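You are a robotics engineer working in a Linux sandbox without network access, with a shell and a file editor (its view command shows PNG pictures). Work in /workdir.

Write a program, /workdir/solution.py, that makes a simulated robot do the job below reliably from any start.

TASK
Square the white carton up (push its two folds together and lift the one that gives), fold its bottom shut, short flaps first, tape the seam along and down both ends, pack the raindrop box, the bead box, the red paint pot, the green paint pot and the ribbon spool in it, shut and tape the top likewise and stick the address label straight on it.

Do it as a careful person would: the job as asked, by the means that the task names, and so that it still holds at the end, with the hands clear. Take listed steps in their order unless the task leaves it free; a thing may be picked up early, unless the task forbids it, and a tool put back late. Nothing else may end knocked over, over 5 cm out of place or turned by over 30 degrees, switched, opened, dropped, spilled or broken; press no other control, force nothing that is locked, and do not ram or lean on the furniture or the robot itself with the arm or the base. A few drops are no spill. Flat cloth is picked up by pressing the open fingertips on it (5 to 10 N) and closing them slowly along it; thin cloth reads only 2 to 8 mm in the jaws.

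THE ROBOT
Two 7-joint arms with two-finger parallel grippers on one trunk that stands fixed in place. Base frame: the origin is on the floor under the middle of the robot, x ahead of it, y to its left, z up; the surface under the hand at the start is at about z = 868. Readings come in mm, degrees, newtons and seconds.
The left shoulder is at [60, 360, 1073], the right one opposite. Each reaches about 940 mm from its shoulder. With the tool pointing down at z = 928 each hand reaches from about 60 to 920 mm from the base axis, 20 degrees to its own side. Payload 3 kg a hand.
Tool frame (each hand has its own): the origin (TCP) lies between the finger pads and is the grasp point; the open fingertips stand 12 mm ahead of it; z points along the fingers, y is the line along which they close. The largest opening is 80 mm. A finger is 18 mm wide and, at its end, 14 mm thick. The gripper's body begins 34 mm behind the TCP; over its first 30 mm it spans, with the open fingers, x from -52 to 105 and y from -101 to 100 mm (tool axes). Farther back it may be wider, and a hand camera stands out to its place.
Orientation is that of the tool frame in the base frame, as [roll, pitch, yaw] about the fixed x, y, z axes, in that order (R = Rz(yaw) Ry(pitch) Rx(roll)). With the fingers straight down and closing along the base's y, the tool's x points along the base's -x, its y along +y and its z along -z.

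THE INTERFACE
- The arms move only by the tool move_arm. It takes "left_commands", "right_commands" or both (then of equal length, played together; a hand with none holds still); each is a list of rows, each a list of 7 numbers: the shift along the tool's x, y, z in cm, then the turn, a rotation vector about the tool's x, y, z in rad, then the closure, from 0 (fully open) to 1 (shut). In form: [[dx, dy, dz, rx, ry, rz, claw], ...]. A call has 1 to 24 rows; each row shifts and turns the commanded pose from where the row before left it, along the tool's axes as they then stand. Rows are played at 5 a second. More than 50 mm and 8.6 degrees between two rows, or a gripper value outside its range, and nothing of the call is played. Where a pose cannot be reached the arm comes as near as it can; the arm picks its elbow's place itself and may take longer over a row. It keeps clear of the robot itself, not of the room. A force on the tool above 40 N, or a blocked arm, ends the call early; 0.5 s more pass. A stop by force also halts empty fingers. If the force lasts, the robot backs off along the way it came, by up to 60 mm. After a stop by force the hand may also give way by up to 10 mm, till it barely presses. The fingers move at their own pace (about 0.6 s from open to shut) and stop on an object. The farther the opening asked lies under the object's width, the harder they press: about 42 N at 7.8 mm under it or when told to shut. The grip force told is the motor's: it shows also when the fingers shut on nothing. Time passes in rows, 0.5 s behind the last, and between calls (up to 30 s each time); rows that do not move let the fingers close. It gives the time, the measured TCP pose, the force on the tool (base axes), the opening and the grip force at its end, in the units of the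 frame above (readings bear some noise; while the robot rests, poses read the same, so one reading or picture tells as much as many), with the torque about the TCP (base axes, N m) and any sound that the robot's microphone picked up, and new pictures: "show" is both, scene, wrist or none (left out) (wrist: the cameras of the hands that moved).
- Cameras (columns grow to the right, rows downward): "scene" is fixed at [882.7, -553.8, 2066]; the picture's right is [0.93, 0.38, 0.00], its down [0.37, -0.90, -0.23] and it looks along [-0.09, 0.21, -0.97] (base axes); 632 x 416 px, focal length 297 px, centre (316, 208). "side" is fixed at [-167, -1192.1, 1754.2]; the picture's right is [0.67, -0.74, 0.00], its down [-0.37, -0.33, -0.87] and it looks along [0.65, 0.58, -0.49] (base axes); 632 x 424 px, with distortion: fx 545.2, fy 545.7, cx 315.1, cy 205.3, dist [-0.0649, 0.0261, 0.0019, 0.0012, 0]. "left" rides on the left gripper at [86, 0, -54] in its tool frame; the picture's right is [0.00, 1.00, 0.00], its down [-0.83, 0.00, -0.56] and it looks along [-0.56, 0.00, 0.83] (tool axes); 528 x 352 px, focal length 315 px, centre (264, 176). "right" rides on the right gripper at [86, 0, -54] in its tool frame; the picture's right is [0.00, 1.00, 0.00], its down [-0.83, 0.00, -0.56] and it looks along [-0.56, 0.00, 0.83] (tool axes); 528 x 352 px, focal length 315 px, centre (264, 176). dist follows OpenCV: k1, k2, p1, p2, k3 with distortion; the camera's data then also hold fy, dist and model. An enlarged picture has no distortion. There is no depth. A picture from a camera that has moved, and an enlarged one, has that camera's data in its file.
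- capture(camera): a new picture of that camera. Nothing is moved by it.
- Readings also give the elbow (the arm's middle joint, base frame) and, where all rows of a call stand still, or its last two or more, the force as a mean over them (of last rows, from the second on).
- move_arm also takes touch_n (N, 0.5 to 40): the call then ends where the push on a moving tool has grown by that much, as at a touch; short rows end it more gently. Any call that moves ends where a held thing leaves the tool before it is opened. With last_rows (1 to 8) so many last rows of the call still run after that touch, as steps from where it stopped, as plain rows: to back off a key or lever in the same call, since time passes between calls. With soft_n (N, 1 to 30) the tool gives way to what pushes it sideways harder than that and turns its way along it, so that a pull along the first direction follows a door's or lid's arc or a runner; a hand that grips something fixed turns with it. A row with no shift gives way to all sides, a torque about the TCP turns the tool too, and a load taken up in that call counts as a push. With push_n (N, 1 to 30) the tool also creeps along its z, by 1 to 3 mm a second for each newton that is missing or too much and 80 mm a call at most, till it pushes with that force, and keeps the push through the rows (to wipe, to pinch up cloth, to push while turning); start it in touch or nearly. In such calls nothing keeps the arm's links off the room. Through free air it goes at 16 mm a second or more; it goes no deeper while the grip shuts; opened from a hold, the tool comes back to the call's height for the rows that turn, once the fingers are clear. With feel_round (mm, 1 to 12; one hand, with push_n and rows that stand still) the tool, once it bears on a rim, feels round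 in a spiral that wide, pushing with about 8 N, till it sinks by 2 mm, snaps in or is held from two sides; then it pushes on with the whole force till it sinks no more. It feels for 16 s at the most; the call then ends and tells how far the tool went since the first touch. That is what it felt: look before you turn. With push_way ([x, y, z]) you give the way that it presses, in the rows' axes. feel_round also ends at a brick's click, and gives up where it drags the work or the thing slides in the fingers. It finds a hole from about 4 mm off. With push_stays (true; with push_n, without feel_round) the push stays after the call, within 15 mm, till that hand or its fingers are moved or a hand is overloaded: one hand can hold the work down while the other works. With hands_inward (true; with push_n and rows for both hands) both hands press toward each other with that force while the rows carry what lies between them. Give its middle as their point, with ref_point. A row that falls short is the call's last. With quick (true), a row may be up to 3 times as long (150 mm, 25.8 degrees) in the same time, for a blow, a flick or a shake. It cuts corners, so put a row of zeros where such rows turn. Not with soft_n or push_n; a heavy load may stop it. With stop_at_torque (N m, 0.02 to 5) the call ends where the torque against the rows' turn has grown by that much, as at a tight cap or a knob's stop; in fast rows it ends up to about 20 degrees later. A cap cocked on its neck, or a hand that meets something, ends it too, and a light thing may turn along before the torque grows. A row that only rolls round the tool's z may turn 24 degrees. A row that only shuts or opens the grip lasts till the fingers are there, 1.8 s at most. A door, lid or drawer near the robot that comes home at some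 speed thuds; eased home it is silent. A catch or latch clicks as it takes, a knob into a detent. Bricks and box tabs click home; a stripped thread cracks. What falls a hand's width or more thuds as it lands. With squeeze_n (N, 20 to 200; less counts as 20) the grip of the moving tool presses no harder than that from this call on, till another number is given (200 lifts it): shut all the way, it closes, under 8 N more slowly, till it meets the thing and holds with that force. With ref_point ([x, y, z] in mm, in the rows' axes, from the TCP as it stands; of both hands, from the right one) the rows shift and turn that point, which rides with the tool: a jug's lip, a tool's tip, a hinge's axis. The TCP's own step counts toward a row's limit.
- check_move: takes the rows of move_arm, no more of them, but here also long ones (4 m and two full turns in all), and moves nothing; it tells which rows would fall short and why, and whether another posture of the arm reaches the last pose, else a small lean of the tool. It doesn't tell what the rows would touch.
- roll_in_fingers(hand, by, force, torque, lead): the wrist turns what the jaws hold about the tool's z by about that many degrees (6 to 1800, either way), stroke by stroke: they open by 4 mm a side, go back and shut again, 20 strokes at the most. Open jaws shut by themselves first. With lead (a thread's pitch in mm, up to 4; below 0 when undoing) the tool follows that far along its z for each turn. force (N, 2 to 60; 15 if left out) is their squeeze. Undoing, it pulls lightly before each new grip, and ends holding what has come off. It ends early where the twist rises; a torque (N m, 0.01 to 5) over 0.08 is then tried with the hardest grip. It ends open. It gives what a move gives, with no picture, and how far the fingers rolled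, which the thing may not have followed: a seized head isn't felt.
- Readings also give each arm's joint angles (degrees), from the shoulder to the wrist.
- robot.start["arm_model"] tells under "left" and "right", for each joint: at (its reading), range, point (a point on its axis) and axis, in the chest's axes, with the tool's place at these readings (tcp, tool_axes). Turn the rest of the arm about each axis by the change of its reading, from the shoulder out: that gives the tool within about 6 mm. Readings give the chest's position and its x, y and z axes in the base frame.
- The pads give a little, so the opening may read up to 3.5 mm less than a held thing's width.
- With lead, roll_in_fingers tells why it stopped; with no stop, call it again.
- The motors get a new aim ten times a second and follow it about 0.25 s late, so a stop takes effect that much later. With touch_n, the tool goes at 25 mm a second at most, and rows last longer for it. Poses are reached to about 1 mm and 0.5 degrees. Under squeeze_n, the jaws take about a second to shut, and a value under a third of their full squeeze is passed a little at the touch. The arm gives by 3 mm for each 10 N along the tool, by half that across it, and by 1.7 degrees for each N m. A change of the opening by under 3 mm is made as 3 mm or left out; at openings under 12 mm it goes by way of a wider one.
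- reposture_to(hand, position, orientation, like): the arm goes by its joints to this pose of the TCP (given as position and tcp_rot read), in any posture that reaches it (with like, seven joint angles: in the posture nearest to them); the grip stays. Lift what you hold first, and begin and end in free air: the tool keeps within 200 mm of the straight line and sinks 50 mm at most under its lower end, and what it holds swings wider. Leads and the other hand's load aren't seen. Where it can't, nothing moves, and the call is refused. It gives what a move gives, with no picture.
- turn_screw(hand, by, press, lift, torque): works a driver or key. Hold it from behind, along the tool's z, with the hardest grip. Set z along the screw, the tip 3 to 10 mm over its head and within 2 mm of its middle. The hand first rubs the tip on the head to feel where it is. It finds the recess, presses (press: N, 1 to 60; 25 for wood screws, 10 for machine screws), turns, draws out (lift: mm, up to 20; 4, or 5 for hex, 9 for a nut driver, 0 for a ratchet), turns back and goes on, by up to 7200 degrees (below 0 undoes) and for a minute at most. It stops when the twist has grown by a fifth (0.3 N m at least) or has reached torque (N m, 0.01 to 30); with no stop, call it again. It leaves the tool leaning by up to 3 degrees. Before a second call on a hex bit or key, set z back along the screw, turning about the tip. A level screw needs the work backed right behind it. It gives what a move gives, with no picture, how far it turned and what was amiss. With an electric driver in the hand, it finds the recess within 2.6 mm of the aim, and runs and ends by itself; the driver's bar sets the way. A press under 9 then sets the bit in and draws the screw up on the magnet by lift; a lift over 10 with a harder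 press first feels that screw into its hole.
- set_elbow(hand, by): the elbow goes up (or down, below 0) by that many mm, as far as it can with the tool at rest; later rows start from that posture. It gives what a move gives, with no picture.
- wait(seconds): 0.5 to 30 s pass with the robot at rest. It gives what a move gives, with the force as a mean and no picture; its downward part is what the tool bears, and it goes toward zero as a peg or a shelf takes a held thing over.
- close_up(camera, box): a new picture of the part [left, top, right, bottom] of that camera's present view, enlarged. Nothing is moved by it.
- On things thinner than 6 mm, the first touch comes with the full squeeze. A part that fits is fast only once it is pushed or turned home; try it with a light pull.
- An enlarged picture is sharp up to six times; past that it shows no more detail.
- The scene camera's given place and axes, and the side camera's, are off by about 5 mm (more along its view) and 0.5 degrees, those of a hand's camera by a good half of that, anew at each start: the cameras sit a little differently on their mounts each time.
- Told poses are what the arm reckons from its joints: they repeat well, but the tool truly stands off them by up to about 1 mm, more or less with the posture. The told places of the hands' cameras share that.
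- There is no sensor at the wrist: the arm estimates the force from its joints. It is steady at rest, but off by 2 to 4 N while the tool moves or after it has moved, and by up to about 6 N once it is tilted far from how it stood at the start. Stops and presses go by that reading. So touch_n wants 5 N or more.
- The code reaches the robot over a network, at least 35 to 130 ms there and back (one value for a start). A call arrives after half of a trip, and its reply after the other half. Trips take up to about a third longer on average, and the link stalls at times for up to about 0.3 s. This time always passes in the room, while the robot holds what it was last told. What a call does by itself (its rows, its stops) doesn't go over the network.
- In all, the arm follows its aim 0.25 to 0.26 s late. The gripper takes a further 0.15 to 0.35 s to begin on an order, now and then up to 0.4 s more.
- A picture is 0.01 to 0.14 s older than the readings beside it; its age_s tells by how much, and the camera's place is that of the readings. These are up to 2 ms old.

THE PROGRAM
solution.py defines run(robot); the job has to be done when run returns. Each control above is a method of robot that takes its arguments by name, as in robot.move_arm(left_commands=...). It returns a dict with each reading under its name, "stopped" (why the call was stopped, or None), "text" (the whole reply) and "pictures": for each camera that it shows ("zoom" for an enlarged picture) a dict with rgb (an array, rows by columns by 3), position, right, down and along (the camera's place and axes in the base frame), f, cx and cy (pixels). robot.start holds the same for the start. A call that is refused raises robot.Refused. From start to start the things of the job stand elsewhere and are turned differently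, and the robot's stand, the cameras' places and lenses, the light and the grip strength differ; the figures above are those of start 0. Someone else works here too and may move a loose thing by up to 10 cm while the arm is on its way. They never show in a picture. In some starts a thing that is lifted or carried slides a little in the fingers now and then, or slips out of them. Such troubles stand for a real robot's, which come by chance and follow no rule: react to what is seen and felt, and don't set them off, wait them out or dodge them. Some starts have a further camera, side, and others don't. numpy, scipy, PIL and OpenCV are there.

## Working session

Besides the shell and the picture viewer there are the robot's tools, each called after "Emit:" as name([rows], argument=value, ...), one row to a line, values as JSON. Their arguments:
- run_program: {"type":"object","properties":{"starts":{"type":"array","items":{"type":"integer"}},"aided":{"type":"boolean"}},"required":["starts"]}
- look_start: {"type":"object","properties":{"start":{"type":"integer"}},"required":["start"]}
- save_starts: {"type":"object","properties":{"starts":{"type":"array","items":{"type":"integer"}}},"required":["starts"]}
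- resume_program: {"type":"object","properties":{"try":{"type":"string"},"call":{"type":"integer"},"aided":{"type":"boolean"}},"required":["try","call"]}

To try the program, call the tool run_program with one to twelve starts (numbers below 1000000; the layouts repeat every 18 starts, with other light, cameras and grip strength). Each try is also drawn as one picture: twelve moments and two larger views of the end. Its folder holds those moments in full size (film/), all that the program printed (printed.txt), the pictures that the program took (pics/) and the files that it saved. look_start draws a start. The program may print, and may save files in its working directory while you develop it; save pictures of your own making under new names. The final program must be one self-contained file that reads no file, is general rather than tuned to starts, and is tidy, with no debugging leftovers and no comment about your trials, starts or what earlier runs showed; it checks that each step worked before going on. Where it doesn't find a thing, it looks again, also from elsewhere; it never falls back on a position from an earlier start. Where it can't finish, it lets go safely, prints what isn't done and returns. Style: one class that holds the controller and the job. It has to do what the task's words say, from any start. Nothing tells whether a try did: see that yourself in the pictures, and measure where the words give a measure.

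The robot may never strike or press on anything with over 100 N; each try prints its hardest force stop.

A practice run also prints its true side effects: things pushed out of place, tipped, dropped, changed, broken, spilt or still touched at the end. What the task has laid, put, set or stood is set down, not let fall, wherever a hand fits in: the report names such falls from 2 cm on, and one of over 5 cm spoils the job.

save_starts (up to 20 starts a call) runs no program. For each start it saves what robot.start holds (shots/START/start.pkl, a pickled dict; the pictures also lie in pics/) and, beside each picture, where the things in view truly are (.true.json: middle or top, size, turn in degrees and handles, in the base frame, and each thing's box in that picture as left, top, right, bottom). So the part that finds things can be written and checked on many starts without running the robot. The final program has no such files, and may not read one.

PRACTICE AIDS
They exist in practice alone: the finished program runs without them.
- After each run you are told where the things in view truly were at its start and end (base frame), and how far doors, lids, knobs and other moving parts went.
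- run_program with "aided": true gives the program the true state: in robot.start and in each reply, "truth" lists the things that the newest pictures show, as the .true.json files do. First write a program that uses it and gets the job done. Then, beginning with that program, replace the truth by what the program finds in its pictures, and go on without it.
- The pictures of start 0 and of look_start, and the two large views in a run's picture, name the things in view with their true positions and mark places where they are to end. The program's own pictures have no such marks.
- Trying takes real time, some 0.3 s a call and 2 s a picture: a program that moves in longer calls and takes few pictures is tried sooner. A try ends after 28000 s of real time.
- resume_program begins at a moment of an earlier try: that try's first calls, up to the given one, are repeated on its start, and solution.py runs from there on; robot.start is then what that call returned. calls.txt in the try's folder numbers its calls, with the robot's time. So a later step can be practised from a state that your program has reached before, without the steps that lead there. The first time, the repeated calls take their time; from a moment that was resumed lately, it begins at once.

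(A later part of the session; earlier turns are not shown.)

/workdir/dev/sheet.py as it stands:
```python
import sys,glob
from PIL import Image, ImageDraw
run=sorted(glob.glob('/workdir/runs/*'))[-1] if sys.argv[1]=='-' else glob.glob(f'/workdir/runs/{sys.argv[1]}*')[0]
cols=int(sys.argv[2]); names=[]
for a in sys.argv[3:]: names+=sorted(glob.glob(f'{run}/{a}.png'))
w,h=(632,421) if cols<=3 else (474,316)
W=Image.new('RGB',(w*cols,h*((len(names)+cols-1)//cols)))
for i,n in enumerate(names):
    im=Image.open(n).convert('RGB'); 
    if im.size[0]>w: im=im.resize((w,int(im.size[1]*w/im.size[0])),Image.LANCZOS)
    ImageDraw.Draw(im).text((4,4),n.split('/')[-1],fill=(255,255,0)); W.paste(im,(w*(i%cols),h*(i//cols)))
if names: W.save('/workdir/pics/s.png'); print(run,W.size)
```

Emit:
run_program(starts=[19,20,21,22,23,24], aided=true)

```text
start 19: the program ran to its end; ended at 1464 s after 893 calls; force stops 1, the hardest at 41 N; side effects: order label is still touched; picture: runs/072_start19/film.png
truly, at the start (base frame, mm): white carton middle [610.0, -237.0, 870.0], turned -89.0 degrees; raindrop box middle [635.0, 225.0, 884.0], turned -89.0 degrees; white carton inside top [571.0, -238.0, 971.0], turned -89.0 degrees; bead box middle [565.0, 88.0, 885.0], turned 86.0 degrees; red paint pot middle [813.0, -142.0, 890.0], turned -177.0 degrees; green paint pot middle [663.0, 37.0, 890.0], turned 67.0 degrees; ribbon spool middle [628.0, -52.0, 881.0], turned -79.0 degrees; address label middle [765.0, 21.0, 943.0], turned -98.0 degrees; white carton left bottom flap middle [518.0, -224.0, 877.0], turned to 0.0 degrees (shut 90.0, open 0.0); white carton front bottom flap middle [514.0, -239.0, 870.0], turned to 0.0 degrees (shut 90.0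, open 0.0); white carton back bottom flap middle [518.0, -439.0, 881.0], turned to 0.0 degrees (shut 90.0, open 0.0); white carton left wall middle [610.0, -222.0, 877.0], turned to 2.0 degrees (shut 90.0, open 0.0); white carton back wall middle [615.0, -437.0, 881.0], turned to 178.0 degrees (shut 90.0, open 0.0); white carton left top flap middle [702.0, -220.0, 877.0], turned to 0.0 degrees (shut 90.0, open 0.0); white carton front top flap middle [707.0, -235.0, 870.0], turned to 0.0 degrees (shut 90.0, open 0.0); white carton back top flap middle [711.0, -435.0, 881.0], turned to 0.0 degrees (shut 90.0, open 0.0)
truly, at the end (base frame, mm): white carton middle [550.0, -95.0, 915.0], turned 10.0 degrees; raindrop box middle [583.0, -249.0, 891.0], turned -170.0 degrees; red paint pot middle [596.0, -183.0, 898.0], turned -80.0 degrees; green paint pot middle [546.0, -190.0, 898.0], turned 81.0 degrees; ribbon spool middle [579.0, -234.0, 920.0], turned -118.0 degrees; address label middle [562.0, -145.0, 977.0], turned -80.0 degrees; white carton front top flap middle [559.0, -145.0, 961.0], turned to 90.1 degrees (shut 90.0, open 0.0); white carton left top flap middle [506.0, -205.0, 957.0], turned to 89.9 degrees (shut 90.0, open 0.0); white carton left wall middle [456.0, -215.0, 915.0], turned to 88.2 degrees (shut 90.0, open 0.0); white carton back top flap middle [583.0, -245.0, 961.0], turned to 89.9 degrees (shut 90.0, open 0.0); white carton left bottom flap middle [506.0, -205.0, 873.0], turned to 89.8 degrees (shut 90.0, open 0.0); white carton front bottom flap middle [559.0, -145.0, 870.0], turned to 90.0 degrees (shut 90.0, open 0.0); white carton right top flap middle [637.0, -185.0, 957.0], turned to 89.9 degrees (shut 90.0, open 0.0); white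 carton back bottom flap middle [583.0, -245.0, 870.0], turned to 90.0 degrees (shut 90.0, open 0.0); white carton back wall middle [592.0, -294.0, 915.0], turned to 91.8 degrees (shut 90.0, open 0.0); white carton right wall middle [686.0, -174.0, 915.0], turned to 88.2 degrees (shut 90.0, open 0.0)
truly, parts that move: white carton left bottom flap turns from 90 (shut) to 0 (open) degrees: 0 at the start, 0 to 106.9 on the way, 89.8 at the end; white carton front bottom flap turns from 90 (shut) to 0 (open) degrees: 0 at the start, -23.2 to 90.2 on the way, 90 at the end; white carton back bottom flap turns from 90 (shut) to 0 (open) degrees: 0 at the start, -23.3 to 90.1 on the way, 90 at the end; white carton left wall turns from 90 (shut) to 0 (open) degrees: 2 at the start, 2 to 103.5 on the way, 88.2 at the end; white carton back wall turns from 90 (shut) to 0 (open) degrees: 178 at the start, 76.5 to 178 on the way, 91.8 at the end; white carton left top flap turns from 90 (shut) to 0 (open) degrees: 0 at the start, 0 to 103.2 on the way, 89.9 at the end; white carton front top flap turns from 90 (shut) to 0 (open) degrees: 0 at the start, -18.1 to 90.2 on the way, 90.1 at the end; white carton back top flap turns from 90 (shut) to 0 (open) degrees: 0 at the start, -18.1 to 90.2 on the way, 89.9 at the end
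STUCK label the label did not meet the carton

start 20: the program ran to its end; ended at 1203 s after 738 calls; force stops 0; side effects: order label is still touched; picture: runs/072_start20/film.png
truly, at the start (base frame, mm): white carton middle [663.0, -235.0, 870.0], turned -99.0 degrees; raindrop box middle [642.0, -40.0, 884.0], turned 88.0 degrees; white carton inside top [624.0, -229.0, 971.0], turned -99.0 degrees; bead box middle [606.0, 193.0, 885.0], turned 162.0 degrees; red paint pot middle [527.0, -31.0, 890.0], turned -79.0 degrees; green paint pot middle [500.0, 74.0, 890.0], turned 126.0 degrees; ribbon spool middle [609.0, 54.0, 881.0], turned 167.0 degrees; address label middle [763.0, 29.0, 943.0], turned -57.0 degrees; white carton left bottom flap middle [574.0, -205.0, 877.0], turned to 0.0 degrees (shut 90.0, open 0.0); white carton front bottom flap middle [568.0, -220.0, 870.0], turned to 0.0 degrees (shut 90.0, open 0.0); white carton back bottom flap middle [536.0, -417.0, 881.0], turned to 0.0 degrees (shut 90.0, open 0.0); white carton left wall middle [665.0, -220.0, 877.0], turned to 2.0 degrees (shut 90.0, open 0.0); white carton right bottom flap middle [537.0, -432.0, 873.0], turned to -0.0 degrees (shut 90.0, open 0.0); label feeder middle [782.0, 41.0, 905.0], turned -57.0 degrees; white carton back wall middle [631.0, -432.0, 881.0], turned to 178.0 degrees (shut 90.0, open 0.0); white carton right wall middle [628.0, -448.0, 873.0], turned to 2.0 degrees (shut 90.0, open 0.0)
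truly, at the end (base frame, mm): raindrop box middle [558.0, -305.0, 891.0], turned 9.0 degrees; white carton inside top [545.0, -248.0, 876.0], turned 10.0 degrees; bead box middle [511.0, -177.0, 892.0], turned -82.0 degrees; red paint pot middle [568.0, -235.0, 898.0], turned -24.0 degrees; green paint pot middle [525.0, -243.0, 898.0], turned -89.0 degrees; ribbon spool middle [554.0, -280.0, 920.0], turned 56.0 degrees; address label middle [538.0, -200.0, 977.0], turned -80.0 degrees; white carton front top flap middle [536.0, -197.0, 961.0], turned to 90.1 degrees (shut 90.0, open 0.0); white carton left top flap middle [482.0, -257.0, 957.0], turned to 89.9 degrees (shut 90.0, open 0.0); white carton left wall middle [433.0, -267.0, 915.0], turned to 88.2 degrees (shut 90.0, open 0.0); white carton back top flap middle [560.0, -297.0, 961.0], turned to 89.9 degrees (shut 90.0, open 0.0); white carton left bottom flap middle [482.0, -257.0, 873.0], turned to 89.8 degrees (shut 90.0, open 0.0); white carton front bottom flap middle [536.0, -197.0, 870.0], turned to 90.0 degrees (shut 90.0, open 0.0); white carton right top flap middle [613.0, -237.0, 957.0], turned to 89.9 degrees (shut 90.0, open 0.0); white carton back bottom flap middle [560.0, -297.0, 870.0], turned to 90.0 degrees (shut 90.0, open 0.0); white carton right bottom flap middle [613.0, -237.0, 873.0], turned to 89.8 degrees (shut 90.0, open 0.0)
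truly, parts that move: white carton left bottom flap turns from 90 (shut) to 0 (open) degrees: 0 at the start, 0 to 107.4 on the way, 89.8 at the end; white carton front bottom flap turns from 90 (shut) to 0 (open) degrees: 0 at the start, -23.3 to 90.1 on the way, 90 at the end; white carton back bottom flap turns from 90 (shut) to 0 (open) degrees: 0 at the start, -23.6 to 90.2 on the way, 90 at the end; white carton left wall turns from 90 (shut) to 0 (open) degrees: 2 at the start, 2 to 104.3 on the way, 88.2 at the end; white carton right bottom flap turns from 90 (shut) to 0 (open) degrees: -0 at the start, -0.1 to 105.7 on the way, 89.8 at the end; white carton back wall turns from 90 (shut) to 0 (open) degrees: 178 at the start, 75.7 to 178 on the way, 91.8 at the end; white carton right wall turns from 90 (shut) to 0 (open) degrees: 2 at the start, 2 to 104.3 on the way, 88.2 at the end; third bench drawer slides from 0 (shut) to 360 (open) mm: 0 at the start, 0 to 0 on the way, 0 at the end
STUCK label the label did not meet the carton

start 21: the program ran to its end; ended at 1362 s after 854 calls; force stops 0; side effects: none; picture: runs/072_start21/film.png
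truly, at the start (base frame, mm): white carton middle [610.0, -245.0, 870.0], turned -93.0 degrees; raindrop box middle [646.0, -61.0, 884.0], turned -24.0 degrees; white carton inside top [571.0, -243.0, 971.0], turned -93.0 degrees; bead box middle [727.0, 41.0, 885.0], turned -145.0 degrees; red paint pot middle [523.0, -15.0, 890.0], turned -58.0 degrees; green paint pot middle [520.0, 229.0, 890.0], turned -169.0 degrees; ribbon spool middle [517.0, 145.0, 881.0], turned -143.0 degrees; address label middle [816.0, -88.0, 943.0], turned -86.0 degrees; white carton back bottom flap middle [504.0, -440.0, 881.0], turned to 0.0 degrees (shut 90.0, open 0.0); white carton right bottom flap middle [507.0, -455.0, 873.0], turned to -0.0 degrees (shut 90.0, open 0.0); white carton left bottom flap middle [519.0, -225.0, 877.0], turned to 0.0 degrees (shut 90.0, open 0.0); white carton front bottom flap middle [514.0, -240.0, 870.0], turned to 0.0 degrees (shut 90.0, open 0.0); white carton back wall middle [600.0, -445.0, 881.0], turned to 178.0 degrees (shut 90.0, open 0.0); white carton right wall middle [599.0, -460.0, 873.0], turned to 2.0 degrees (shut 90.0, open 0.0); white carton left wall middle [611.0, -230.0, 877.0], turned to 2.0 degrees (shut 90.0, open 0.0); label feeder middle [839.0, -86.0, 905.0], turned -86.0 degrees
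truly, at the end (base frame, mm): white carton middle [499.0, -176.0, 915.0], turned 11.0 degrees; raindrop box middle [532.0, -331.0, 891.0], turned -170.0 degrees; white carton inside top [517.0, -276.0, 876.0], turned 11.0 degrees; bead box middle [506.0, -203.0, 893.0], turned -79.0 degrees; red paint pot middle [541.0, -261.0, 898.0], turned 77.0 degrees; green paint pot middle [491.0, -269.0, 898.0], turned -104.0 degrees; ribbon spool middle [527.0, -315.0, 920.0], turned 138.0 degrees; address label middle [503.0, -228.0, 963.0], turned -79.0 degrees; white carton left top flap middle [455.0, -286.0, 957.0], turned to 89.8 degrees (shut 90.0, open 0.0); white carton back top flap middle [533.0, -325.0, 961.0], turned to 89.8 degrees (shut 90.0, open 0.0); white carton left wall middle [406.0, -297.0, 915.0], turned to 88.2 degrees (shut 90.0, open 0.0); white carton back wall middle [542.0, -375.0, 915.0], turned to 91.8 degrees (shut 90.0, open 0.0); white carton front top flap middle [508.0, -225.0, 961.0], turned to 90.0 degrees (shut 90.0, open 0.0); white carton right top flap middle [586.0, -264.0, 957.0], turned to 89.8 degrees (shut 90.0, open 0.0); white carton left bottom flap middle [455.0, -286.0, 873.0], turned to 89.8 degrees (shut 90.0, open 0.0); white carton back bottom flap middle [533.0, -325.0, 870.0], turned to 90.0 degrees (shut 90.0, open 0.0)
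truly, parts that move: white carton back bottom flap turns from 90 (shut) to 0 (open) degrees: 0 at the start, -23.4 to 90.2 on the way, 90 at the end; white carton right bottom flap turns from 90 (shut) to 0 (open) degrees: -0 at the start, -0.5 to 106.9 on the way, 89.8 at the end; white carton left bottom flap turns from 90 (shut) to 0 (open) degrees: 0 at the start, 0 to 108.1 on the way, 89.8 at the end; white carton front bottom flap turns from 90 (shut) to 0 (open) degrees: 0 at the start, -23.4 to 90.2 on the way, 90 at the end; white carton back wall turns from 90 (shut) to 0 (open) degrees: 178 at the start, 75.6 to 178 on the way, 91.8 at the end; white carton right wall turns from 90 (shut) to 0 (open) degrees: 2 at the start, 2 to 104.4 on the way, 88.2 at the end; white carton left wall turns from 90 (shut) to 0 (open) degrees: 2 at the start, 2 to 104.4 on the way, 88.2 at the end; white carton left top flap turns from 90 (shut) to 0 (open) degrees: 0 at the start, 0 to 103.2 on the way, 89.8 at the end

start 22: the program ran to its end; ended at 1419 s after 850 calls; force stops 0; side effects: none; picture: runs/072_start22/film.png
truly, at the start (base frame, mm): white carton middle [543.0, -219.0, 870.0], turned -70.0 degrees; raindrop box middle [488.0, 1.0, 884.0], turned 112.0 degrees; white carton inside top [506.0, -233.0, 971.0], turned -70.0 degrees; bead box middle [730.0, 78.0, 885.0], turned -44.0 degrees; red paint pot middle [597.0, -11.0, 890.0], turned 131.0 degrees; green paint pot middle [773.0, -174.0, 890.0], turned -84.0 degrees; ribbon spool middle [619.0, 100.0, 881.0], turned -98.0 degrees; address label middle [754.0, -50.0, 943.0], turned -90.0 degrees; white carton left bottom flap middle [452.0, -237.0, 877.0],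 turned to 0.0 degrees (shut 90.0, open 0.0); white carton front bottom flap middle [453.0, -253.0, 870.0], turned to 0.0 degrees (shut 90.0, open 0.0); white carton back bottom flap middle [523.0, -440.0, 881.0], turned to 0.0 degrees (shut 90.0, open 0.0); white carton left wall middle [538.0, -205.0, 877.0], turned to 2.0 degrees (shut 90.0, open 0.0); white carton right bottom flap middle [532.0, -453.0, 873.0], turned to -0.0 degrees (shut 90.0, open 0.0); white carton back wall middle [613.0, -407.0, 881.0], turned to 178.0 degrees (shut 90.0, open 0.0); label feeder middle [777.0, -50.0, 905.0], turned -90.0 degrees; white carton left top flap middle [625.0, -173.0, 877.0], turned to 0.0 degrees (shut 90.0, open 0.0)
truly, at the end (base frame, mm): white carton middle [513.0, -154.0, 915.0], turned 13.0 degrees; raindrop box middle [550.0, -306.0, 891.0], turned 13.0 degrees; white carton inside top [536.0, -253.0, 876.0], turned 13.0 degrees; red paint pot middle [560.0, -233.0, 898.0], turned -101.0 degrees; green paint pot middle [508.0, -243.0, 898.0], turned 133.0 degrees; ribbon spool middle [544.0, -290.0, 920.0], turned -174.0 degrees; address label middle [528.0, -203.0, 963.0], turned -76.0 degrees; white carton left top flap middle [474.0, -266.0, 957.0], turned to 89.8 degrees (shut 90.0, open 0.0); white carton back top flap middle [553.0, -301.0, 961.0], turned to 89.8 degrees (shut 90.0, open 0.0); white carton left wall middle [425.0, -278.0, 915.0], turned to 88.2 degrees (shut 90.0, open 0.0); white carton back wall middle [565.0, -351.0, 915.0], turned to 91.8 degrees (shut 90.0, open 0.0); white carton front top flap middle [525.0, -203.0, 961.0], turned to 90.1 degrees (shut 90.0, open 0.0); open cardboard box middle [717.0, 478.0, 988.0],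 turned -87.0 degrees; white carton left bottom flap middle [474.0, -266.0, 873.0], turned to 89.8 degrees (shut 90.0, open 0.0); white carton right top flap middle [604.0, -239.0, 957.0], turned to 89.8 degrees (shut 90.0, open 0.0); white carton back bottom flap middle [553.0, -301.0, 870.0], turned to 90.0 degrees (shut 90.0, open 0.0)
truly, parts that move: white carton left bottom flap turns from 90 (shut) to 0 (open) degrees: 0 at the start, 0 to 106.8 on the way, 89.8 at the end; white carton front bottom flap turns from 90 (shut) to 0 (open) degrees: 0 at the start, -22.7 to 90.2 on the way, 90 at the end; white carton back bottom flap turns from 90 (shut) to 0 (open) degrees: 0 at the start, -23.6 to 90.2 on the way, 90 at the end; white carton left wall turns from 90 (shut) to 0 (open) degrees: 2 at the start, 2 to 103.5 on the way, 88.2 at the end; white carton right bottom flap turns from 90 (shut) to 0 (open) degrees: -0 at the start, -0.9 to 106.5 on the way, 89.8 at the end; white carton back wall turns from 90 (shut) to 0 (open) degrees: 178 at the start, 76.5 to 178 on the way, 91.8 at the end; white carton left top flap turns from 90 (shut) to 0 (open) degrees: 0 at the start, -0.2 to 103.2 on the way, 89.8 at the end; white carton front top flap turns from 90 (shut) to 0 (open) degrees: 0 at the start, -18.2 to 90.2 on the way, 90.1 at the end

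start 23: the program ran to its end; ended at 1081 s after 648 calls; force stops 1, the hardest at 56 N; side effects: none; picture: runs/072_start23/film.png
truly, at the start (base frame, mm): white carton middle [557.0, -238.0, 870.0], turned -89.0 degrees; raindrop box middle [563.0, -57.0, 884.0], turned 42.0 degrees; white carton inside top [518.0, -239.0, 971.0], turned -89.0 degrees; bead box middle [551.0, 173.0, 885.0], turned 36.0 degrees; red paint pot middle [422.0, -64.0, 890.0], turned -17.0 degrees; green paint pot middle [499.0, 43.0, 890.0], turned 160.0 degrees; ribbon spool middle [631.0, 45.0, 881.0], turned 176.0 degrees; address label middle [730.0, 12.0, 943.0], turned -106.0 degrees; white carton back bottom flap middle [466.0, -441.0, 881.0], turned to 0.0 degrees (shut 90.0, open 0.0); white carton back wall middle [563.0, -438.0, 881.0], turned to 178.0 degrees (shut 90.0, open 0.0); white carton right bottom flap middle [471.0, -456.0, 873.0], turned to -0.0 degrees (shut 90.0, open 0.0); white carton back top flap middle [659.0, -436.0, 881.0], turned to 0.0 degrees (shut 90.0, open 0.0); label feeder middle [752.0, 5.0, 905.0], turned -106.0 degrees; white carton left bottom flap middle [465.0, -226.0, 877.0], turned to 0.0 degrees (shut 90.0, open 0.0); white carton front bottom flap middle [461.0, -241.0, 870.0], turned to 0.0 degrees (shut 90.0, open 0.0); white carton left wall middle [557.0, -223.0, 877.0], turned to 2.0 degrees (shut 90.0, open 0.0)
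truly, at the end (base frame, mm): white carton middle [379.0, -201.0, 915.0], turned 89.0 degrees; raindrop box middle [532.0, -201.0, 891.0], turned -91.0 degrees; white carton inside top [480.0, -203.0, 876.0], turned 89.0 degrees; bead box middle [403.0, -199.0, 893.0], turned 179.0 degrees; red paint pot middle [463.0, -171.0, 898.0], turned 118.0 degrees; green paint pot middle [491.0, 81.0, 890.0], turned -164.0 degrees; ribbon spool middle [631.0, 45.0, 881.0], turned 176.0 degrees; address label middle [730.0, 12.0, 943.0], turned -106.0 degrees; white carton left top flap middle [478.0, -317.0, 1008.0], turned to 0.1 degrees (shut 90.0, open 0.0); white carton front top flap middle [378.0, -201.0, 1012.0], turned to -0.4 degrees (shut 90.0, open 0.0); white carton left wall middle [478.0, -317.0, 916.0], turned to 88.2 degrees (shut 90.0, open 0.0); open cardboard box middle [667.0, 528.0, 988.0], turned -87.0 degrees; white carton back top flap middle [582.0, -199.0, 1012.0], turned to -0.3 degrees (shut 90.0, open 0.0); red tape gun middle [564.0, -629.0, 897.0], turned 15.0 degrees; white carton left bottom flap middle [477.0, -266.0, 874.0], turned to 89.8 degrees (shut 90.0, open 0.0)
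truly, parts that move: white carton back bottom flap turns from 90 (shut) to 0 (open) degrees: 0 at the start, -24.4 to 90.2 on the way, 89.9 at the end; white carton back wall turns from 90 (shut) to 0 (open) degrees: 178 at the start, 74.8 to 178 on the way, 91.8 at the end; white carton right bottom flap turns from 90 (shut) to 0 (open) degrees: -0 at the start, -0.5 to 106.6 on the way, 89.8 at the end; white carton back top flap turns from 90 (shut) to 0 (open) degrees: 0 at the start, -0.4 to 5 on the way, -0.3 at the end; white carton left bottom flap turns from 90 (shut) to 0 (open) degrees: 0 at the start, 0 to 107.4 on the way, 89.8 at the end; white carton front bottom flap turns from 90 (shut) to 0 (open) degrees: 0 at the start, -23.8 to 90.2 on the way, 89.9 at the end; white carton left wall turns from 90 (shut) to 0 (open) degrees: 2 at the start, 2 to 105.2 on the way, 88.2 at the end; white carton left top flap turns from 90 (shut) to 0 (open) degrees: 0 at the start, 0 to 0.1 on the way, 0.1 at the end
STUCK pack could not get the green paint pot into the carton

start 24: the program ran to its end; ended at 1172 s after 750 calls; force stops 0; side effects: none; picture: runs/072_start24/film.png
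truly, at the start (base frame, mm): white carton middle [501.0, -162.0, 870.0], turned -83.0 degrees; raindrop box middle [562.0, 49.0, 884.0], turned 16.0 degrees; white carton inside top [462.0, -167.0, 971.0], turned -83.0 degrees; bead box middle [624.0, 168.0, 885.0], turned 13.0 degrees; red paint pot middle [436.0, 92.0, 890.0], turned -82.0 degrees; green paint pot middle [586.0, 300.0, 890.0], turned -89.0 degrees; ribbon spool middle [449.0, 185.0, 881.0], turned 75.0 degrees; address label middle [749.0, 120.0, 943.0], turned -64.0 degrees; white carton left wall middle [500.0, -147.0, 877.0], turned to 2.0 degrees (shut 90.0, open 0.0); white carton left top flap middle [591.0, -136.0, 877.0], turned to 0.0 degrees (shut 90.0, open 0.0); white carton front top flap middle [597.0, -150.0, 870.0], turned to 0.0 degrees (shut 90.0, open 0.0); white carton back wall middle [525.0, -360.0, 881.0], turned to 178.0 degrees (shut 90.0, open 0.0); white carton left bottom flap middle [408.0, -158.0, 877.0], turned to 0.0 degrees (shut 90.0, open 0.0); white carton back top flap middle [621.0, -349.0, 881.0], turned to 0.0 degrees (shut 90.0, open 0.0); white carton front bottom flap middle [406.0, -173.0, 870.0], turned to 0.0 degrees (shut 90.0, open 0.0); white carton back bottom flap middle [430.0, -372.0, 881.0], turned to 0.0 degrees (shut 90.0, open 0.0)
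truly, at the end (base frame, mm): white carton middle [500.0, -53.0, 915.0], turned 18.0 degrees; raindrop box middle [551.0, -203.0, 891.0], turned 17.0 degrees; white carton inside top [531.0, -150.0, 876.0], turned 18.0 degrees; bead box middle [514.0, -79.0, 893.0], turned 107.0 degrees; red paint pot middle [556.0, -130.0, 898.0], turned -108.0 degrees; green paint pot middle [507.0, -145.0, 898.0], turned 64.0 degrees; ribbon spool middle [546.0, -186.0, 920.0], turned 2.0 degrees; address label middle [518.0, -102.0, 963.0], turned -73.0 degrees; red tape gun middle [559.0, -545.0, 897.0], turned 8.0 degrees; open cardboard box middle [667.0, 628.0, 988.0], turned -87.0 degrees; white carton left top flap middle [470.0, -167.0, 957.0], turned to 89.9 degrees (shut 90.0, open 0.0); white carton back top flap middle [552.0, -197.0, 961.0], turned to 89.8 degrees (shut 90.0, open 0.0); white carton left wall middle [423.0, -184.0, 915.0], turned to 88.2 degrees (shut 90.0, open 0.0); white carton back wall middle [567.0, -245.0, 915.0], turned to 91.8 degrees (shut 90.0, open 0.0)
truly, parts that move: white carton left wall turns from 90 (shut) to 0 (open) degrees: 2 at the start, 2 to 104.2 on the way, 88.2 at the end; white carton left top flap turns from 90 (shut) to 0 (open) degrees: 0 at the start, 0 to 103.1 on the way, 89.9 at the end; white carton front top flap turns from 90 (shut) to 0 (open) degrees: 0 at the start, -18 to 90.2 on the way, 90.1 at the end; white carton back wall turns from 90 (shut) to 0 (open) degrees: 178 at the start, 75.8 to 178 on the way, 91.8 at the end; white carton left bottom flap turns from 90 (shut) to 0 (open) degrees: 0 at the start, 0 to 106.6 on the way, 89.8 at the end; white carton back top flap turns from 90 (shut)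 to 0 (open) degrees: 0 at the start, -17.2 to 90.2 on the way, 89.8 at the end; white carton front bottom flap turns from 90 (shut) to 0 (open) degrees: 0 at the start, -23.9 to 90.2 on the way, 90 at the end; white carton back bottom flap turns from 90 (shut) to 0 (open) degrees: 0 at the start, -22.6 to 90.2 on the way, 90 at the end
```

```bash
cd /workdir/dev; ./T 6
```

```text
## 072_start19
shut SEE carton 2 [1. -7.7 0.3] (([552.6, -195.2]), 92.3)
tape 475 roll_tape.roll_on_end R[733 -163 1182] F[1 -3 -5] w22 STOP stopped in row 1 (left hand): the arm was blocked (hand on something outside); t 
tape NOTE setback stopped in row 1 (left hand): the arm was blocked (hand on something outside); the commanded pose is now the measured one
tape 598 roll_tape.roll_on_end R[296 -244 1127] F[2 -3 -5] w22 STOP stopped in row 6 (right hand): the force on the tool passed its limit at 41 N (t 
tape NOTE setback stopped in row 6 (right hand): the force on the tool passed its limit at 41 N (the readings are from after the stop); the commanded pose 
aside SEE carton 2 [6.4 0.1 -0. ] (([588.2, -180.5]), 20.0)
pack SEE ribbon spool 1 [7.8 0.2 0. ] (([732.8, 149.2]), 0.0)
tape2 SEE carton 2 [6.2 -0.9 -0.5] (([572.9, -196.1]), 9.5)
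label STUCK label the label did not meet the carton
## 072_start20
erect SEE red paint pot 1 [-8.9 5.9 0. ] (([461.1, 170.9]), 0.0)
aside SEE carton 2 [7.6 -1. 1.2] (([572.6, -190.8]), 17.2)
shut2 SEE carton 2 [6.6 -3. 0.9] (([580.8, -190.7]), 8.9)
shut2 SEE carton 2 [6.4 -2.9 0.5] (([579.1, -193. ]), 10.5)
label STUCK label the label did not meet the carton
## 072_start21
pack 772 put_in.take L[808 95 1009] F[1 0 1] w76 SHORT (row 4: the arm is stretched; short by 31.0 mm and 0.0 degrees) 
pack 774 take.descend L[815 92 972] F[0 0 0] w76 SHORT (row 2: the arm is stretched; short by 14.0 mm and 0.0 degrees) 
label label 0.3 0 [963.0, 963.0] [-8.8 48.4 1.2]
## 072_start22
tape NOTE setback the tape does not stick
label label 0.7 0 [963.0, 963.0] [1.3 50.9 1.2]
## 072_start23
erect 161 attempt.square_up L[472 -23 925] F[-2 0 0] w40 R[472 -446 913] F[-1 0 -1] w80 STOP stopped in row 7 (left hand): the force on the tool passed its 
erect NOTE setback stopped in row 7 (left hand): the force on the tool passed its limit at 56 N (the readings are from after the stop); the commanded pose i
aside 700 attempt.carry_by_flaps L[392 -140 1040] F[-1 -7 -1] w3 R[586 -258 1039] F[2 5 -2] w3 SHORT (row 3: the arm would meet the other arm; short by 5.0 
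aside NOTE setback a place is out of reach
pack NOTE moved green paint pot [-2. 24. -16.] to [491. 81. 890.] tilt 0 hands [114 665]
pack 870 travel.rise L[487 56 1002] F[-3 0 -1] w29 STOP stopped in row 4 (left hand): the held thing left the tool; the commanded pose i 
pack NOTE not inside green paint pot [280.5 20. 22. ] -164.0 0
pack SEE green paint pot 1 None None
pack NOTE setback could not find the green paint pot
pack STUCK pack could not get the green paint pot into the carton
## 072_start24
erect SEE raindrop box 1 [-1.3 0.9 -2.7] (([415.7, 270.9]), -2.7)
aside SEE carton 2 [7.2 1.8 -0.3] (([555.3, -99.3]), 18.7)
shut2 SEE carton 2 [6.1 1.2 -0.1] (([548.1, -110.5]), 15.9)
label label -0.4 0 [963.0, 963.0] [-0.3 49.2 1.2]
```

```bash
cd /workdir/dev; ./G 072_start23 erect shut | grep -E -A3 -B3 "STOP|green" | cut -c1-220; ./G 072_start23 aside | grep -v "set_down\|SEE r\|SEE b" | cut -c1-170 | awk 'NR>12' | grep -E -B6 -A6 "SHORT|STOP|None" | head -70; python3 sheet.py 072_start23 3 'a*setback'
```

```text
18 search.look L[525 104 1183] F[-1 -2 1] w80 
SEE ribbon spool 1 [1.6 -1.1 0. ] (array([632.6, 43.9]), 0.0)
20 search.look L[398 114 1183] F[-2 1 0] w80 
SEE green paint pot 1 [-3.8 2. 0. ] (array([495.2, 45. ]), 0.0)
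22 search.look L[468 20 1183] F[-2 -1 0] w80 
SEE raindrop box 1 [-2.8 -0.3 0. ] (array([560.2, -57.3]), -48.0)
25 take.park L[379 480 1229] F[-2 0 0] w80 
--
157 attempt.square_up L[469 -21 997] F[-3 -1 0] w40 
159 attempt.square_up R[473 -446 998] F[0 1 1] w80 
STAYED white [0.1 -0.1 -1.1] 0.99
161 attempt.square_up L[472 -23 925] F[-2 0 0] w40 R[472 -446 913] F[-1 0 -1] w80 STOP stopped in row 7 (left hand): the force on the tool passed its limit at 56 N (th | C[474 -154 870] y-90 t0
NOTE setback stopped in row 7 (left hand): the force on the tool passed its limit at 56 N (the readings are from after the stop); the commanded pose is now the measured one
164 erect.withdraw L[471 -22 985] F[-1 0 0] w40 
166 erect.withdraw R[473 -456 974] F[0 0 -2] w80 
--
181 search.look L[460 112 1182] F[-2 -2 1] w80 
SEE red paint pot 1 [-2.5 2.3 -0. ] (array([565.5, 46.3]), 0.0)
183 search.look L[394 118 1181] F[-1 -1 0] w80 
SEE green paint pot 1 [-2.7 1.4 0. ] (array([450.3, -1.6]), 0.0)
185 take.park L[375 482 1226] F[-2 -1 0] w80 
190 take.travel R[450 -3 996] F[2 0 0] w56 
192 clear_bench.take R[451 -2 986] F[1 0 2] w56 
SEE green paint pot 1 [-2.2 0.1 0. ] (array([450.8, -2.9]), 0.0)
193 clear_bench.take R[451 -3 966] F[0 -2 0] w56 
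196 take.descend R[451 -3 906] F[0 -1 2] w56 
198 take.jaws R[451 -3 906] F[0 -1 2] w39 
--
216 park.rise R[490 45 1162] F[2 -1 1] w50 
219 find_thing.park R[380 -480 1231] F[1 1 -1] w50 
222 search.look L[389 117 1181] F[-1 0 0] w80 
SEE green paint pot 1 [-4. 2.4 -0. ] (array([489. , 47.4]), 0.0)
224 search.look L[524 105 1183] F[-1 0 0] w80 
SEE ribbon spool 1 [2.6 -2.1 0. ] (array([633.6, 42.9]), 0.0)
227 clear_bench.park L[374 482 1225] F[-1 -1 0] w80 
679 attempt.grip_flaps L[558 -84 1030] F[-2 -1 2] w44 
682 attempt.grip_flaps R[514 -305 1095] F[0 0 0] w44 
683 attempt.grip_flaps R[514 -305 1031] F[0 1 0] w44 
689 <genexpr>.feel R[514 -305 1028] F[1 0 5] w44 
691 attempt.grip_flaps L[558 -84 1028] F[-2 0 7] w3 R[514 -306 1028] F[2 -2 5] w3 | C[507 -97 915] y15 t90 bb90 rb90 lb90 fb90 lw88
697 attempt.carry_by_flaps L[408 -128 1040] F[-1 -4 -1] w3 R[586 -271 1038] F[0 3 0] w3 | C[396 -179 928] y77 t91 bb90 rb90 lb90 fb90 lw88
700 attempt.carry_by_flaps L[392 -140 1040] F[-1 -7 -1] w3 R[586 -258 1039] F[2 5 -2] w3 SHORT (row 3: the arm would meet the other arm; short by 5.0 mm and 2.0 degrees) 
NOTE setback a place is out of reach
703 place_carton L[391 -140 1040] F[-1 -2 0] w44 R[585 -258 1039] F[0 0 -1] w44 | C[390 -196 915] y85 t90 bb90 rb90 lb90 fb90 lw88
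704 place_carton R[586 -260 1114] F[0 0 -1] w44 
705 park.rise R[585 -260 1160] F[0 0 -1] w44 
710 place_carton.park R[380 -480 1230] F[0 1 1] w44 q[-13 -39 -4 131 -3 87 -17] 
711 place_carton L[392 -138 1115] F[-1 -2 0] w44 
--
SEE green paint pot 1 [-3. -0. -0.] (array([490., 57.]), 0.0)
862 put_in.take L[486 57 964] F[-1 0 2] w56 
865 take.descend L[487 57 902] F[-4 0 -1] w56 
867 take.jaws L[486 57 902] F[-3 0 -1] w39 
868 take.rise L[486 57 918] F[-2 -1 -1] w39 
NOTE moved green paint pot [-2. 24. -16.] to [491. 81. 890.] tilt 0 hands [114 665]
870 travel.rise L[487 56 1002] F[-3 0 -1] w29 STOP stopped in row 4 (left hand): the held thing left the tool; the commanded pose i 
874 put_in.travel L[480 -224 1111] F[-1 0 0] w32 | C[386 -250 915] y91 t90 bb90 rb90 lb90 fb90 lw88
875 lies_inside.lies_inside L[480 -224 1111] F[-1 0 0] w32 
877 lies_inside.travel L[491 -200 1111] F[-1 -1 0] w80 
878 lies_inside.lies_inside L[491 -200 1111] F[-1 -1 0] w80 
884 lies_inside.travel L[490 -200 1111] F[-1 -1 0] w80 
884 lies_inside.lies_inside L[490 -201 1111] F[-1 -1 0] w80 
--
955 search.look L[330 -18 1274] F[-1 1 2] w80 R[330 -381 1272] F[0 -2 1] w80 
958 search.park L[380 481 1229] F[-2 0 0] w80 R[380 -480 1230] F[1 1 0] w80 
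SEE carton 2 [-2.5 2.8 -0.5] (array([478.2, -199.9]), 88.5)
SKEW 2.1 [0. 0. 0. 0.] C[379 -201 915] y89 t90 bb90 rb90 lb90 fb90 lw88
964 take.travel L[479 -223 1117] F[-3 -2 1] w56 
966 put_in.take L[478 -224 1116] F[-2 -1 1] w56 
SEE green paint pot 1 None None
969 search.look L[409 -126 1187] F[-1 -1 0] w80 
SEE green paint pot 1 None None
970 search.look L[374 -77 1292] F[-1 -1 0] w80 
SEE green paint pot 1 None None
972 search.look L[330 -122 1291] F[-1 -1 1] w80 
SEE green paint pot 1 None None
975 search.look L[430 -50 1291] F[0 0 1] w80 
SEE green paint pot 1 None None
NOTE setback could not find the green paint pot
976 lies_inside.lies_inside L[430 -50 1291] F[0 0 0] w80 
980 lies_inside.travel L[478 -200 1115] F[-1 -1 0] w80 
981 lies_inside.lies_inside L[478 -200 1115] F[-1 -1 0] w80 
986 lies_inside.travel L[478 -201 1116] F[-2 0 0] w80 
987 lies_inside.lies_inside L[478 -201 1115] F[-2 0 0] w80 
--
996 search.look L[326 -18 1275] F[-1 1 0] w80 R[326 -381 1272] F[1 -2 0] w80 
999 search.park L[379 480 1230] F[-1 -1 1] w80 R[380 -480 1230] F[1 1 0] w80 
SEE carton 2 [-2.7 3. -0.3] (array([477.9, -199.8]), 88.7)
SKEW 1.5 [0. 0. 0. 0.] C[379 -201 915] y89 t90 bb90 rb90 lb90 fb90 lw88
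1004 take.travel L[479 -224 1117] F[-1 0 1] w56 
1005 put_in.take L[479 -224 1117] F[-1 0 1] w56 
SEE green paint pot 1 None None
1008 search.look L[409 -125 1188] F[-1 0 1] w80 
SEE green paint pot 1 None None
1010 search.look L[374 -76 1292] F[-1 -1 -1] w80 
SEE green paint pot 1 None None
1011 search.look L[330 -121 1293] F[-1 0 0] w80 
SEE green paint pot 1 None None
1014 search.look L[431 -49 1292] F[-2 -1 0] w80 
SEE green paint pot 1 None None
NOTE setback could not find the green paint pot
1015 lies_inside.lies_inside L[430 -49 1292] F[-2 -1 0] w80 
1019 lies_inside.travel L[478 -200 1116] F[-1 0 0] w80 
1020 lies_inside.lies_inside L[477 -200 1117] F[-1 0 0] w80 
1025 lies_inside.travel L[478 -200 1116] F[-1 0 -1] w80 
/workdir/runs/072_start23 (1896, 842)
```

View /workdir/pics/s.png

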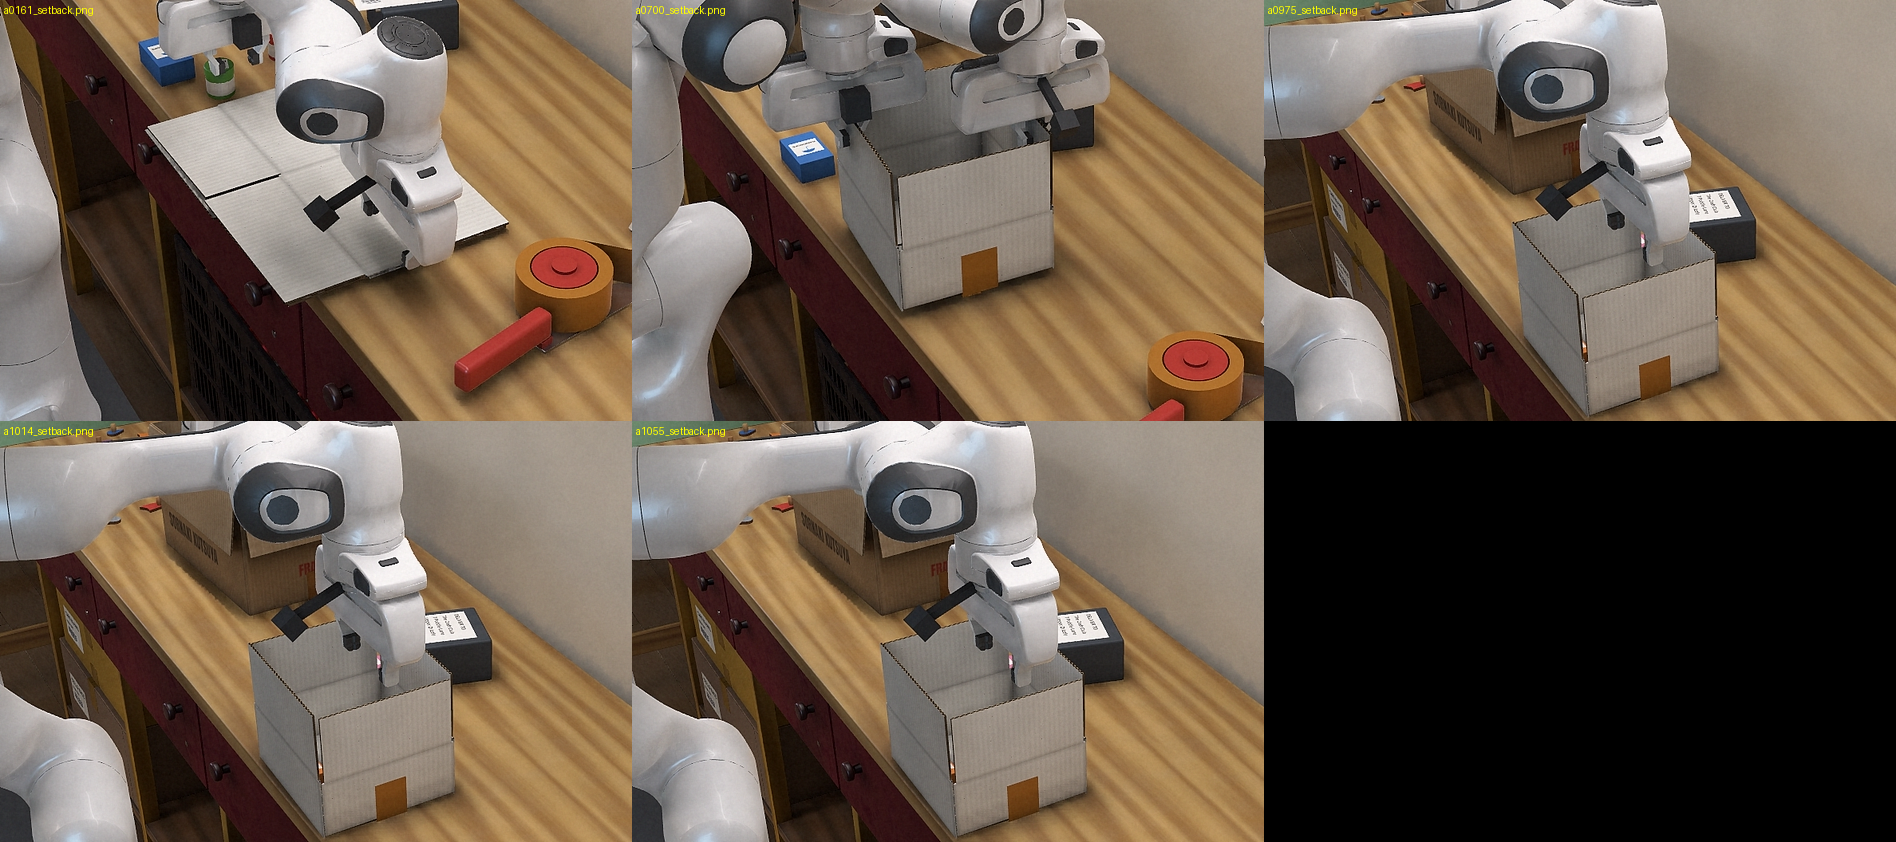

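```bash
cd /workdir/dev; ./G 072_start19 tape flip | cut -c1-200 | grep -v "search\.\|park" | head -90; python3 sheet.py 072_start19 3 'a*setback' 'a*stuck' 'a*taped'
```

```text
== tape t=442.3
SEE gun 1 [1.4 -0.4 -0.2] (array([607.4, -624.4]), 12.8)
450 tape.hold_flaps L[483 -220 1156] F[-2 -2 0] w80 
454 tape.hold_flaps L[484 -220 1077] F[-1 -1 9] w45 | C[552 -90 1014] y-169 t90 lb90 fb90 bb90 lw88 rb90
SEE gun 1 [1.3 -0.6 -0.3] (array([607.3, -624.6]), 12.7)
457 tape.take_gun R[572 -650 958] F[0 -1 2] w52 
STAYED red [1.2 -0.5 -0.2] 0.89
460 tape.take_gun R[572 -650 898] F[-1 -1 0] w52 
462 take_gun.jaws R[572 -650 897] F[0 -1 0] w22 
467 attempt.roll_tape R[445 -496 1033] F[0 -2 -3] w22 
472 attempt.roll_tape R[681 -174 1267] F[1 -2 -2] w22 
474 attempt.roll_tape R[732 -163 1182] F[1 -3 -4] w22 
475 roll_tape.roll_on_end R[733 -163 1182] F[1 -3 -5] w22 STOP stopped in row 1 (left hand): the arm was blocked (hand on something outside); t | C[552 -90 1014] y-169 t90 lb90 fb89 bb88 lw88 rb90
NOTE setback stopped in row 1 (left hand): the arm was blocked (hand on something outside); the commanded pose is now the measured one
476 tape R[701 -172 1245] F[1 0 -4] w22 | C[551 -89 1014] y-169 t90 lb90 fb89 bb88 lw88 rb90
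477 tape R[682 -176 1268] F[3 -2 -4] w22 | C[552 -89 1014] y-169 t90 lb90 fb89 bb88 lw88 rb90
479 tape R[623 -334 1268] F[2 -3 -2] w22 | C[551 -89 1014] y-169 t90 lb90 fb89 bb88 lw88 rb90
482 tape R[504 -460 1191] F[2 -2 -3] w22 | C[552 -89 1014] y-169 t90 lb90 fb89 bb88 lw88 rb90
484 tape R[445 -496 1034] F[0 -1 -3] w22 
485 tape R[461 -515 1024] F[-1 0 -4] w22 
486 tape R[477 -535 1012] F[0 0 -4] w22 
487 tape R[492 -554 998] F[-1 -1 -3] w22 
488 tape R[508 -572 981] F[0 -2 -3] w22 
490 tape R[524 -592 963] F[0 -1 -6] w22 | C[551 -89 1014] y-169 t90 lb90 fb89 bb88 lw88 rb90
491 tape R[540 -611 942] F[0 -1 -3] w22 | C[552 -89 1014] y-169 t90 lb90 fb89 bb88 lw88 rb90
492 tape R[556 -630 922] F[-1 -1 -4] w22 
493 tape R[571 -650 898] F[2 0 -4] w22 
495 tape R[571 -650 1018] F[0 -1 1] w52 
496 tape L[484 -220 1157] F[-1 -2 -1] w43 | C[551 -89 1014] y-169 t90 lb89 fb53 bb53 lw88 rb89
SEE carton 2 [-0.4 -4.2 -0.3] (array([570., -193.]), 10.7)
SKEW -1.7 [] C[551 -89 1014] y-169 t90 lb89 fb53 bb53 lw88 rb89
SEE carton 2 [-0.1 -4.5 -0.4] (array([570.3, -193.3]), 10.6)
SKEW -1.5 [52.9 51.8] C[551 -89 1014] y-169 t90 lb89 fb53 bb53 lw88 rb89
SEE gun 1 [2.4 -0.5 0.7] (array([607.4, -625.5]), 12.7)
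524 tape.hold_flaps L[482 -209 1159] F[-2 -2 -1] w80 
527 tape.hold_flaps L[482 -210 1080] F[0 -1 7] w46 | C[551 -89 1014] y-169 t90 lb90 fb88 bb87 lw88 rb90
SEE gun 1 [2.3 -0.3 0.6] (array([607.3, -625.3]), 12.6)
530 tape.take_gun R[571 -650 958] F[1 -1 1] w52 
STAYED red [-0.7 -1. -0.4] 0.89
533 tape.take_gun R[570 -650 897] F[1 1 0] w52 
535 take_gun.jaws R[571 -650 897] F[-3 0 2] w22 
541 attempt.roll_tape R[446 -495 1034] F[2 -2 -2] w22 | C[552 -89 1014] y-169 t90 lb90 fb88 bb87 lw88 rb90
546 attempt.roll_tape R[682 -175 1269] F[2 -2 -4] w22 | C[552 -89 1014] y-169 t90 lb90 fb88 bb88 lw88 rb90
549 attempt.roll_tape R[734 -164 1184] F[2 -4 -5] w22 
550 roll_tape.roll_on_end R[736 -164 1184] F[0 -3 -3] w22 
555 roll_on_end.feel R[728 -165 1184] F[6 -3 -4] w22 | C[549 -89 1014] y-169 t90 lb90 fb88 bb88 lw88 rb90
557 roll_tape.roll_on_end R[718 -167 1242] F[6 -3 -3] w22 heard=rip | C[541 -89 1017] y-168 t90 lb90 fb88 bb88 lw88 rb90
559 attempt.roll_tape R[694 -172 1264] F[0 -3 -3] w22 | C[543 -88 1015] y-168 t90 lb90 fb88 bb88 lw88 rb90
565 roll_tape.feel R[694 -172 1259] F[2 -4 3] w22 heard=rip | C[543 -88 1014] y-168 t90 lb90 fb89 bb89 lw88 rb90
566 roll_tape.feel R[694 -172 1258] F[2 -4 5] w22 
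566 roll_tape.roll_on_top R[689 -172 1258] F[0 -4 5] w22 | C[543 -88 1014] y-168 t90 lb90 fb90 bb90 lw88 rb90
567 roll_tape.roll_on_top R[671 -176 1258] F[2 -3 7] w22 heard=rip 
569 roll_tape.roll_on_top R[642 -181 1258] F[1 -3 1] w22 heard=rip 
570 roll_tape.roll_on_top R[607 -188 1258] F[2 0 5] w22 heard=rip 
572 roll_tape.roll_on_top R[568 -194 1258] F[2 -2 4] w22 heard=rip, rip 
572 attempt.roll_tape L[483 -210 1093] F[-1 -1 -1] w43 
575 attempt.roll_tape L[557 -114 1083] F[-1 -2 1] w0 heard=rip 
583 roll_tape.feel L[557 -115 1078] F[-2 -2 19] w0 | C[543 -89 1014] y-168 t90 lb90 fb90 bb90 lw88 rb90
583 roll_tape.roll_on_top R[564 -195 1258] F[3 -2 5] w22 heard=rip 
585 roll_tape.roll_on_top R[533 -201 1258] F[3 -1 0] w22 heard=rip 
586 roll_tape.roll_on_top R[504 -206 1258] F[2 -3 2] w22 heard=rip 
587 roll_tape.roll_on_top R[481 -211 1258] F[2 -2 6] w22 heard=rip 
593 attempt.roll_tape R[294 -245 1180] F[2 -1 -3] w22 
594 attempt.roll_tape R[290 -246 1167] F[1 -2 -2] w22 
595 roll_tape.roll_on_end R[288 -246 1159] F[-12 -8 10] w22 heard=rip | C[544 -88 1014] y-168 t90 lb90 fb90 bb90 lw88 rb90
597 roll_on_end.feel R[290 -245 1159] F[-17 -9 12] w22 | C[545 -87 1014] y-168 t90 lb90 fb90 bb90 lw88 rb90
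598 roll_tape.roll_on_end R[296 -244 1127] F[2 -3 -5] w22 STOP stopped in row 6 (right hand): the force on the tool passed its limit at 41 N (t | C[557 -81 1014] y-162 t90 lb90 fb90 bb90 lw88 rb90
NOTE setback stopped in row 6 (right hand): the force on the tool passed its limit at 41 N (the readings are from after the stop); the commanded pose is now the measured one
602 tape R[330 -239 1202] F[1 -1 -4] w22 heard=snap 
603 tape R[367 -380 1223] F[2 -2 -1] w22 
605 tape R[424 -467 1192] F[1 -1 -4] w22 
607 tape R[444 -495 1034] F[2 -3 -5] w22 
608 tape R[460 -515 1024] F[2 -2 -4] w22 
610 tape R[476 -535 1013] F[-1 -1 -4] w22 
611 tape R[492 -554 999] F[0 1 -4] w22 
612 tape R[507 -572 981] F[1 -1 -5] w22 
614 tape R[523 -592 962] F[-1 -1 -3] w22 
615 tape R[538 -611 943] F[-2 -2 -5] w22 
616 tape R[554 -630 921] F[-1 2 -4] w22 
617 tape R[570 -650 898] F[1 1 -2] w22 
620 tape R[570 -650 1018] F[1 0 0] w52 
621 tape L[565 -108 1158] F[-1 -2 0] w0 
SEE carton 2 [-2.8 -4. 0.7] (array([585.6, -181.8]), 18.7)
SKEW -2.0 [] C[557 -81 1014] y-162 t90 lb90 fb90 bb90 lw88 rb90
SEE carton 2 [0.9 -3.8 -0.8] (array([589.4, -181.5]), 17.2)
SKEW -0.8 [47.8 53.7] C[557 -81 1014] y-162 t90 lb90 fb90 bb90 lw88 rb90
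SEE gun 1 [1.8 -0.9 -0.1] (array([606.8, -624.9]), 12.9)
657 tape.hold_flaps L[504 -209 1154] F[-1 -1 1] w80 
660 tape.hold_flaps L[503 -209 1077] F[0 -1 9] w43 
SEE gun 1 [1.9 -0.5 0.1] (array([606.9, -624.5]), 13.1)
/workdir/runs/072_start19 (1896, 842)
```

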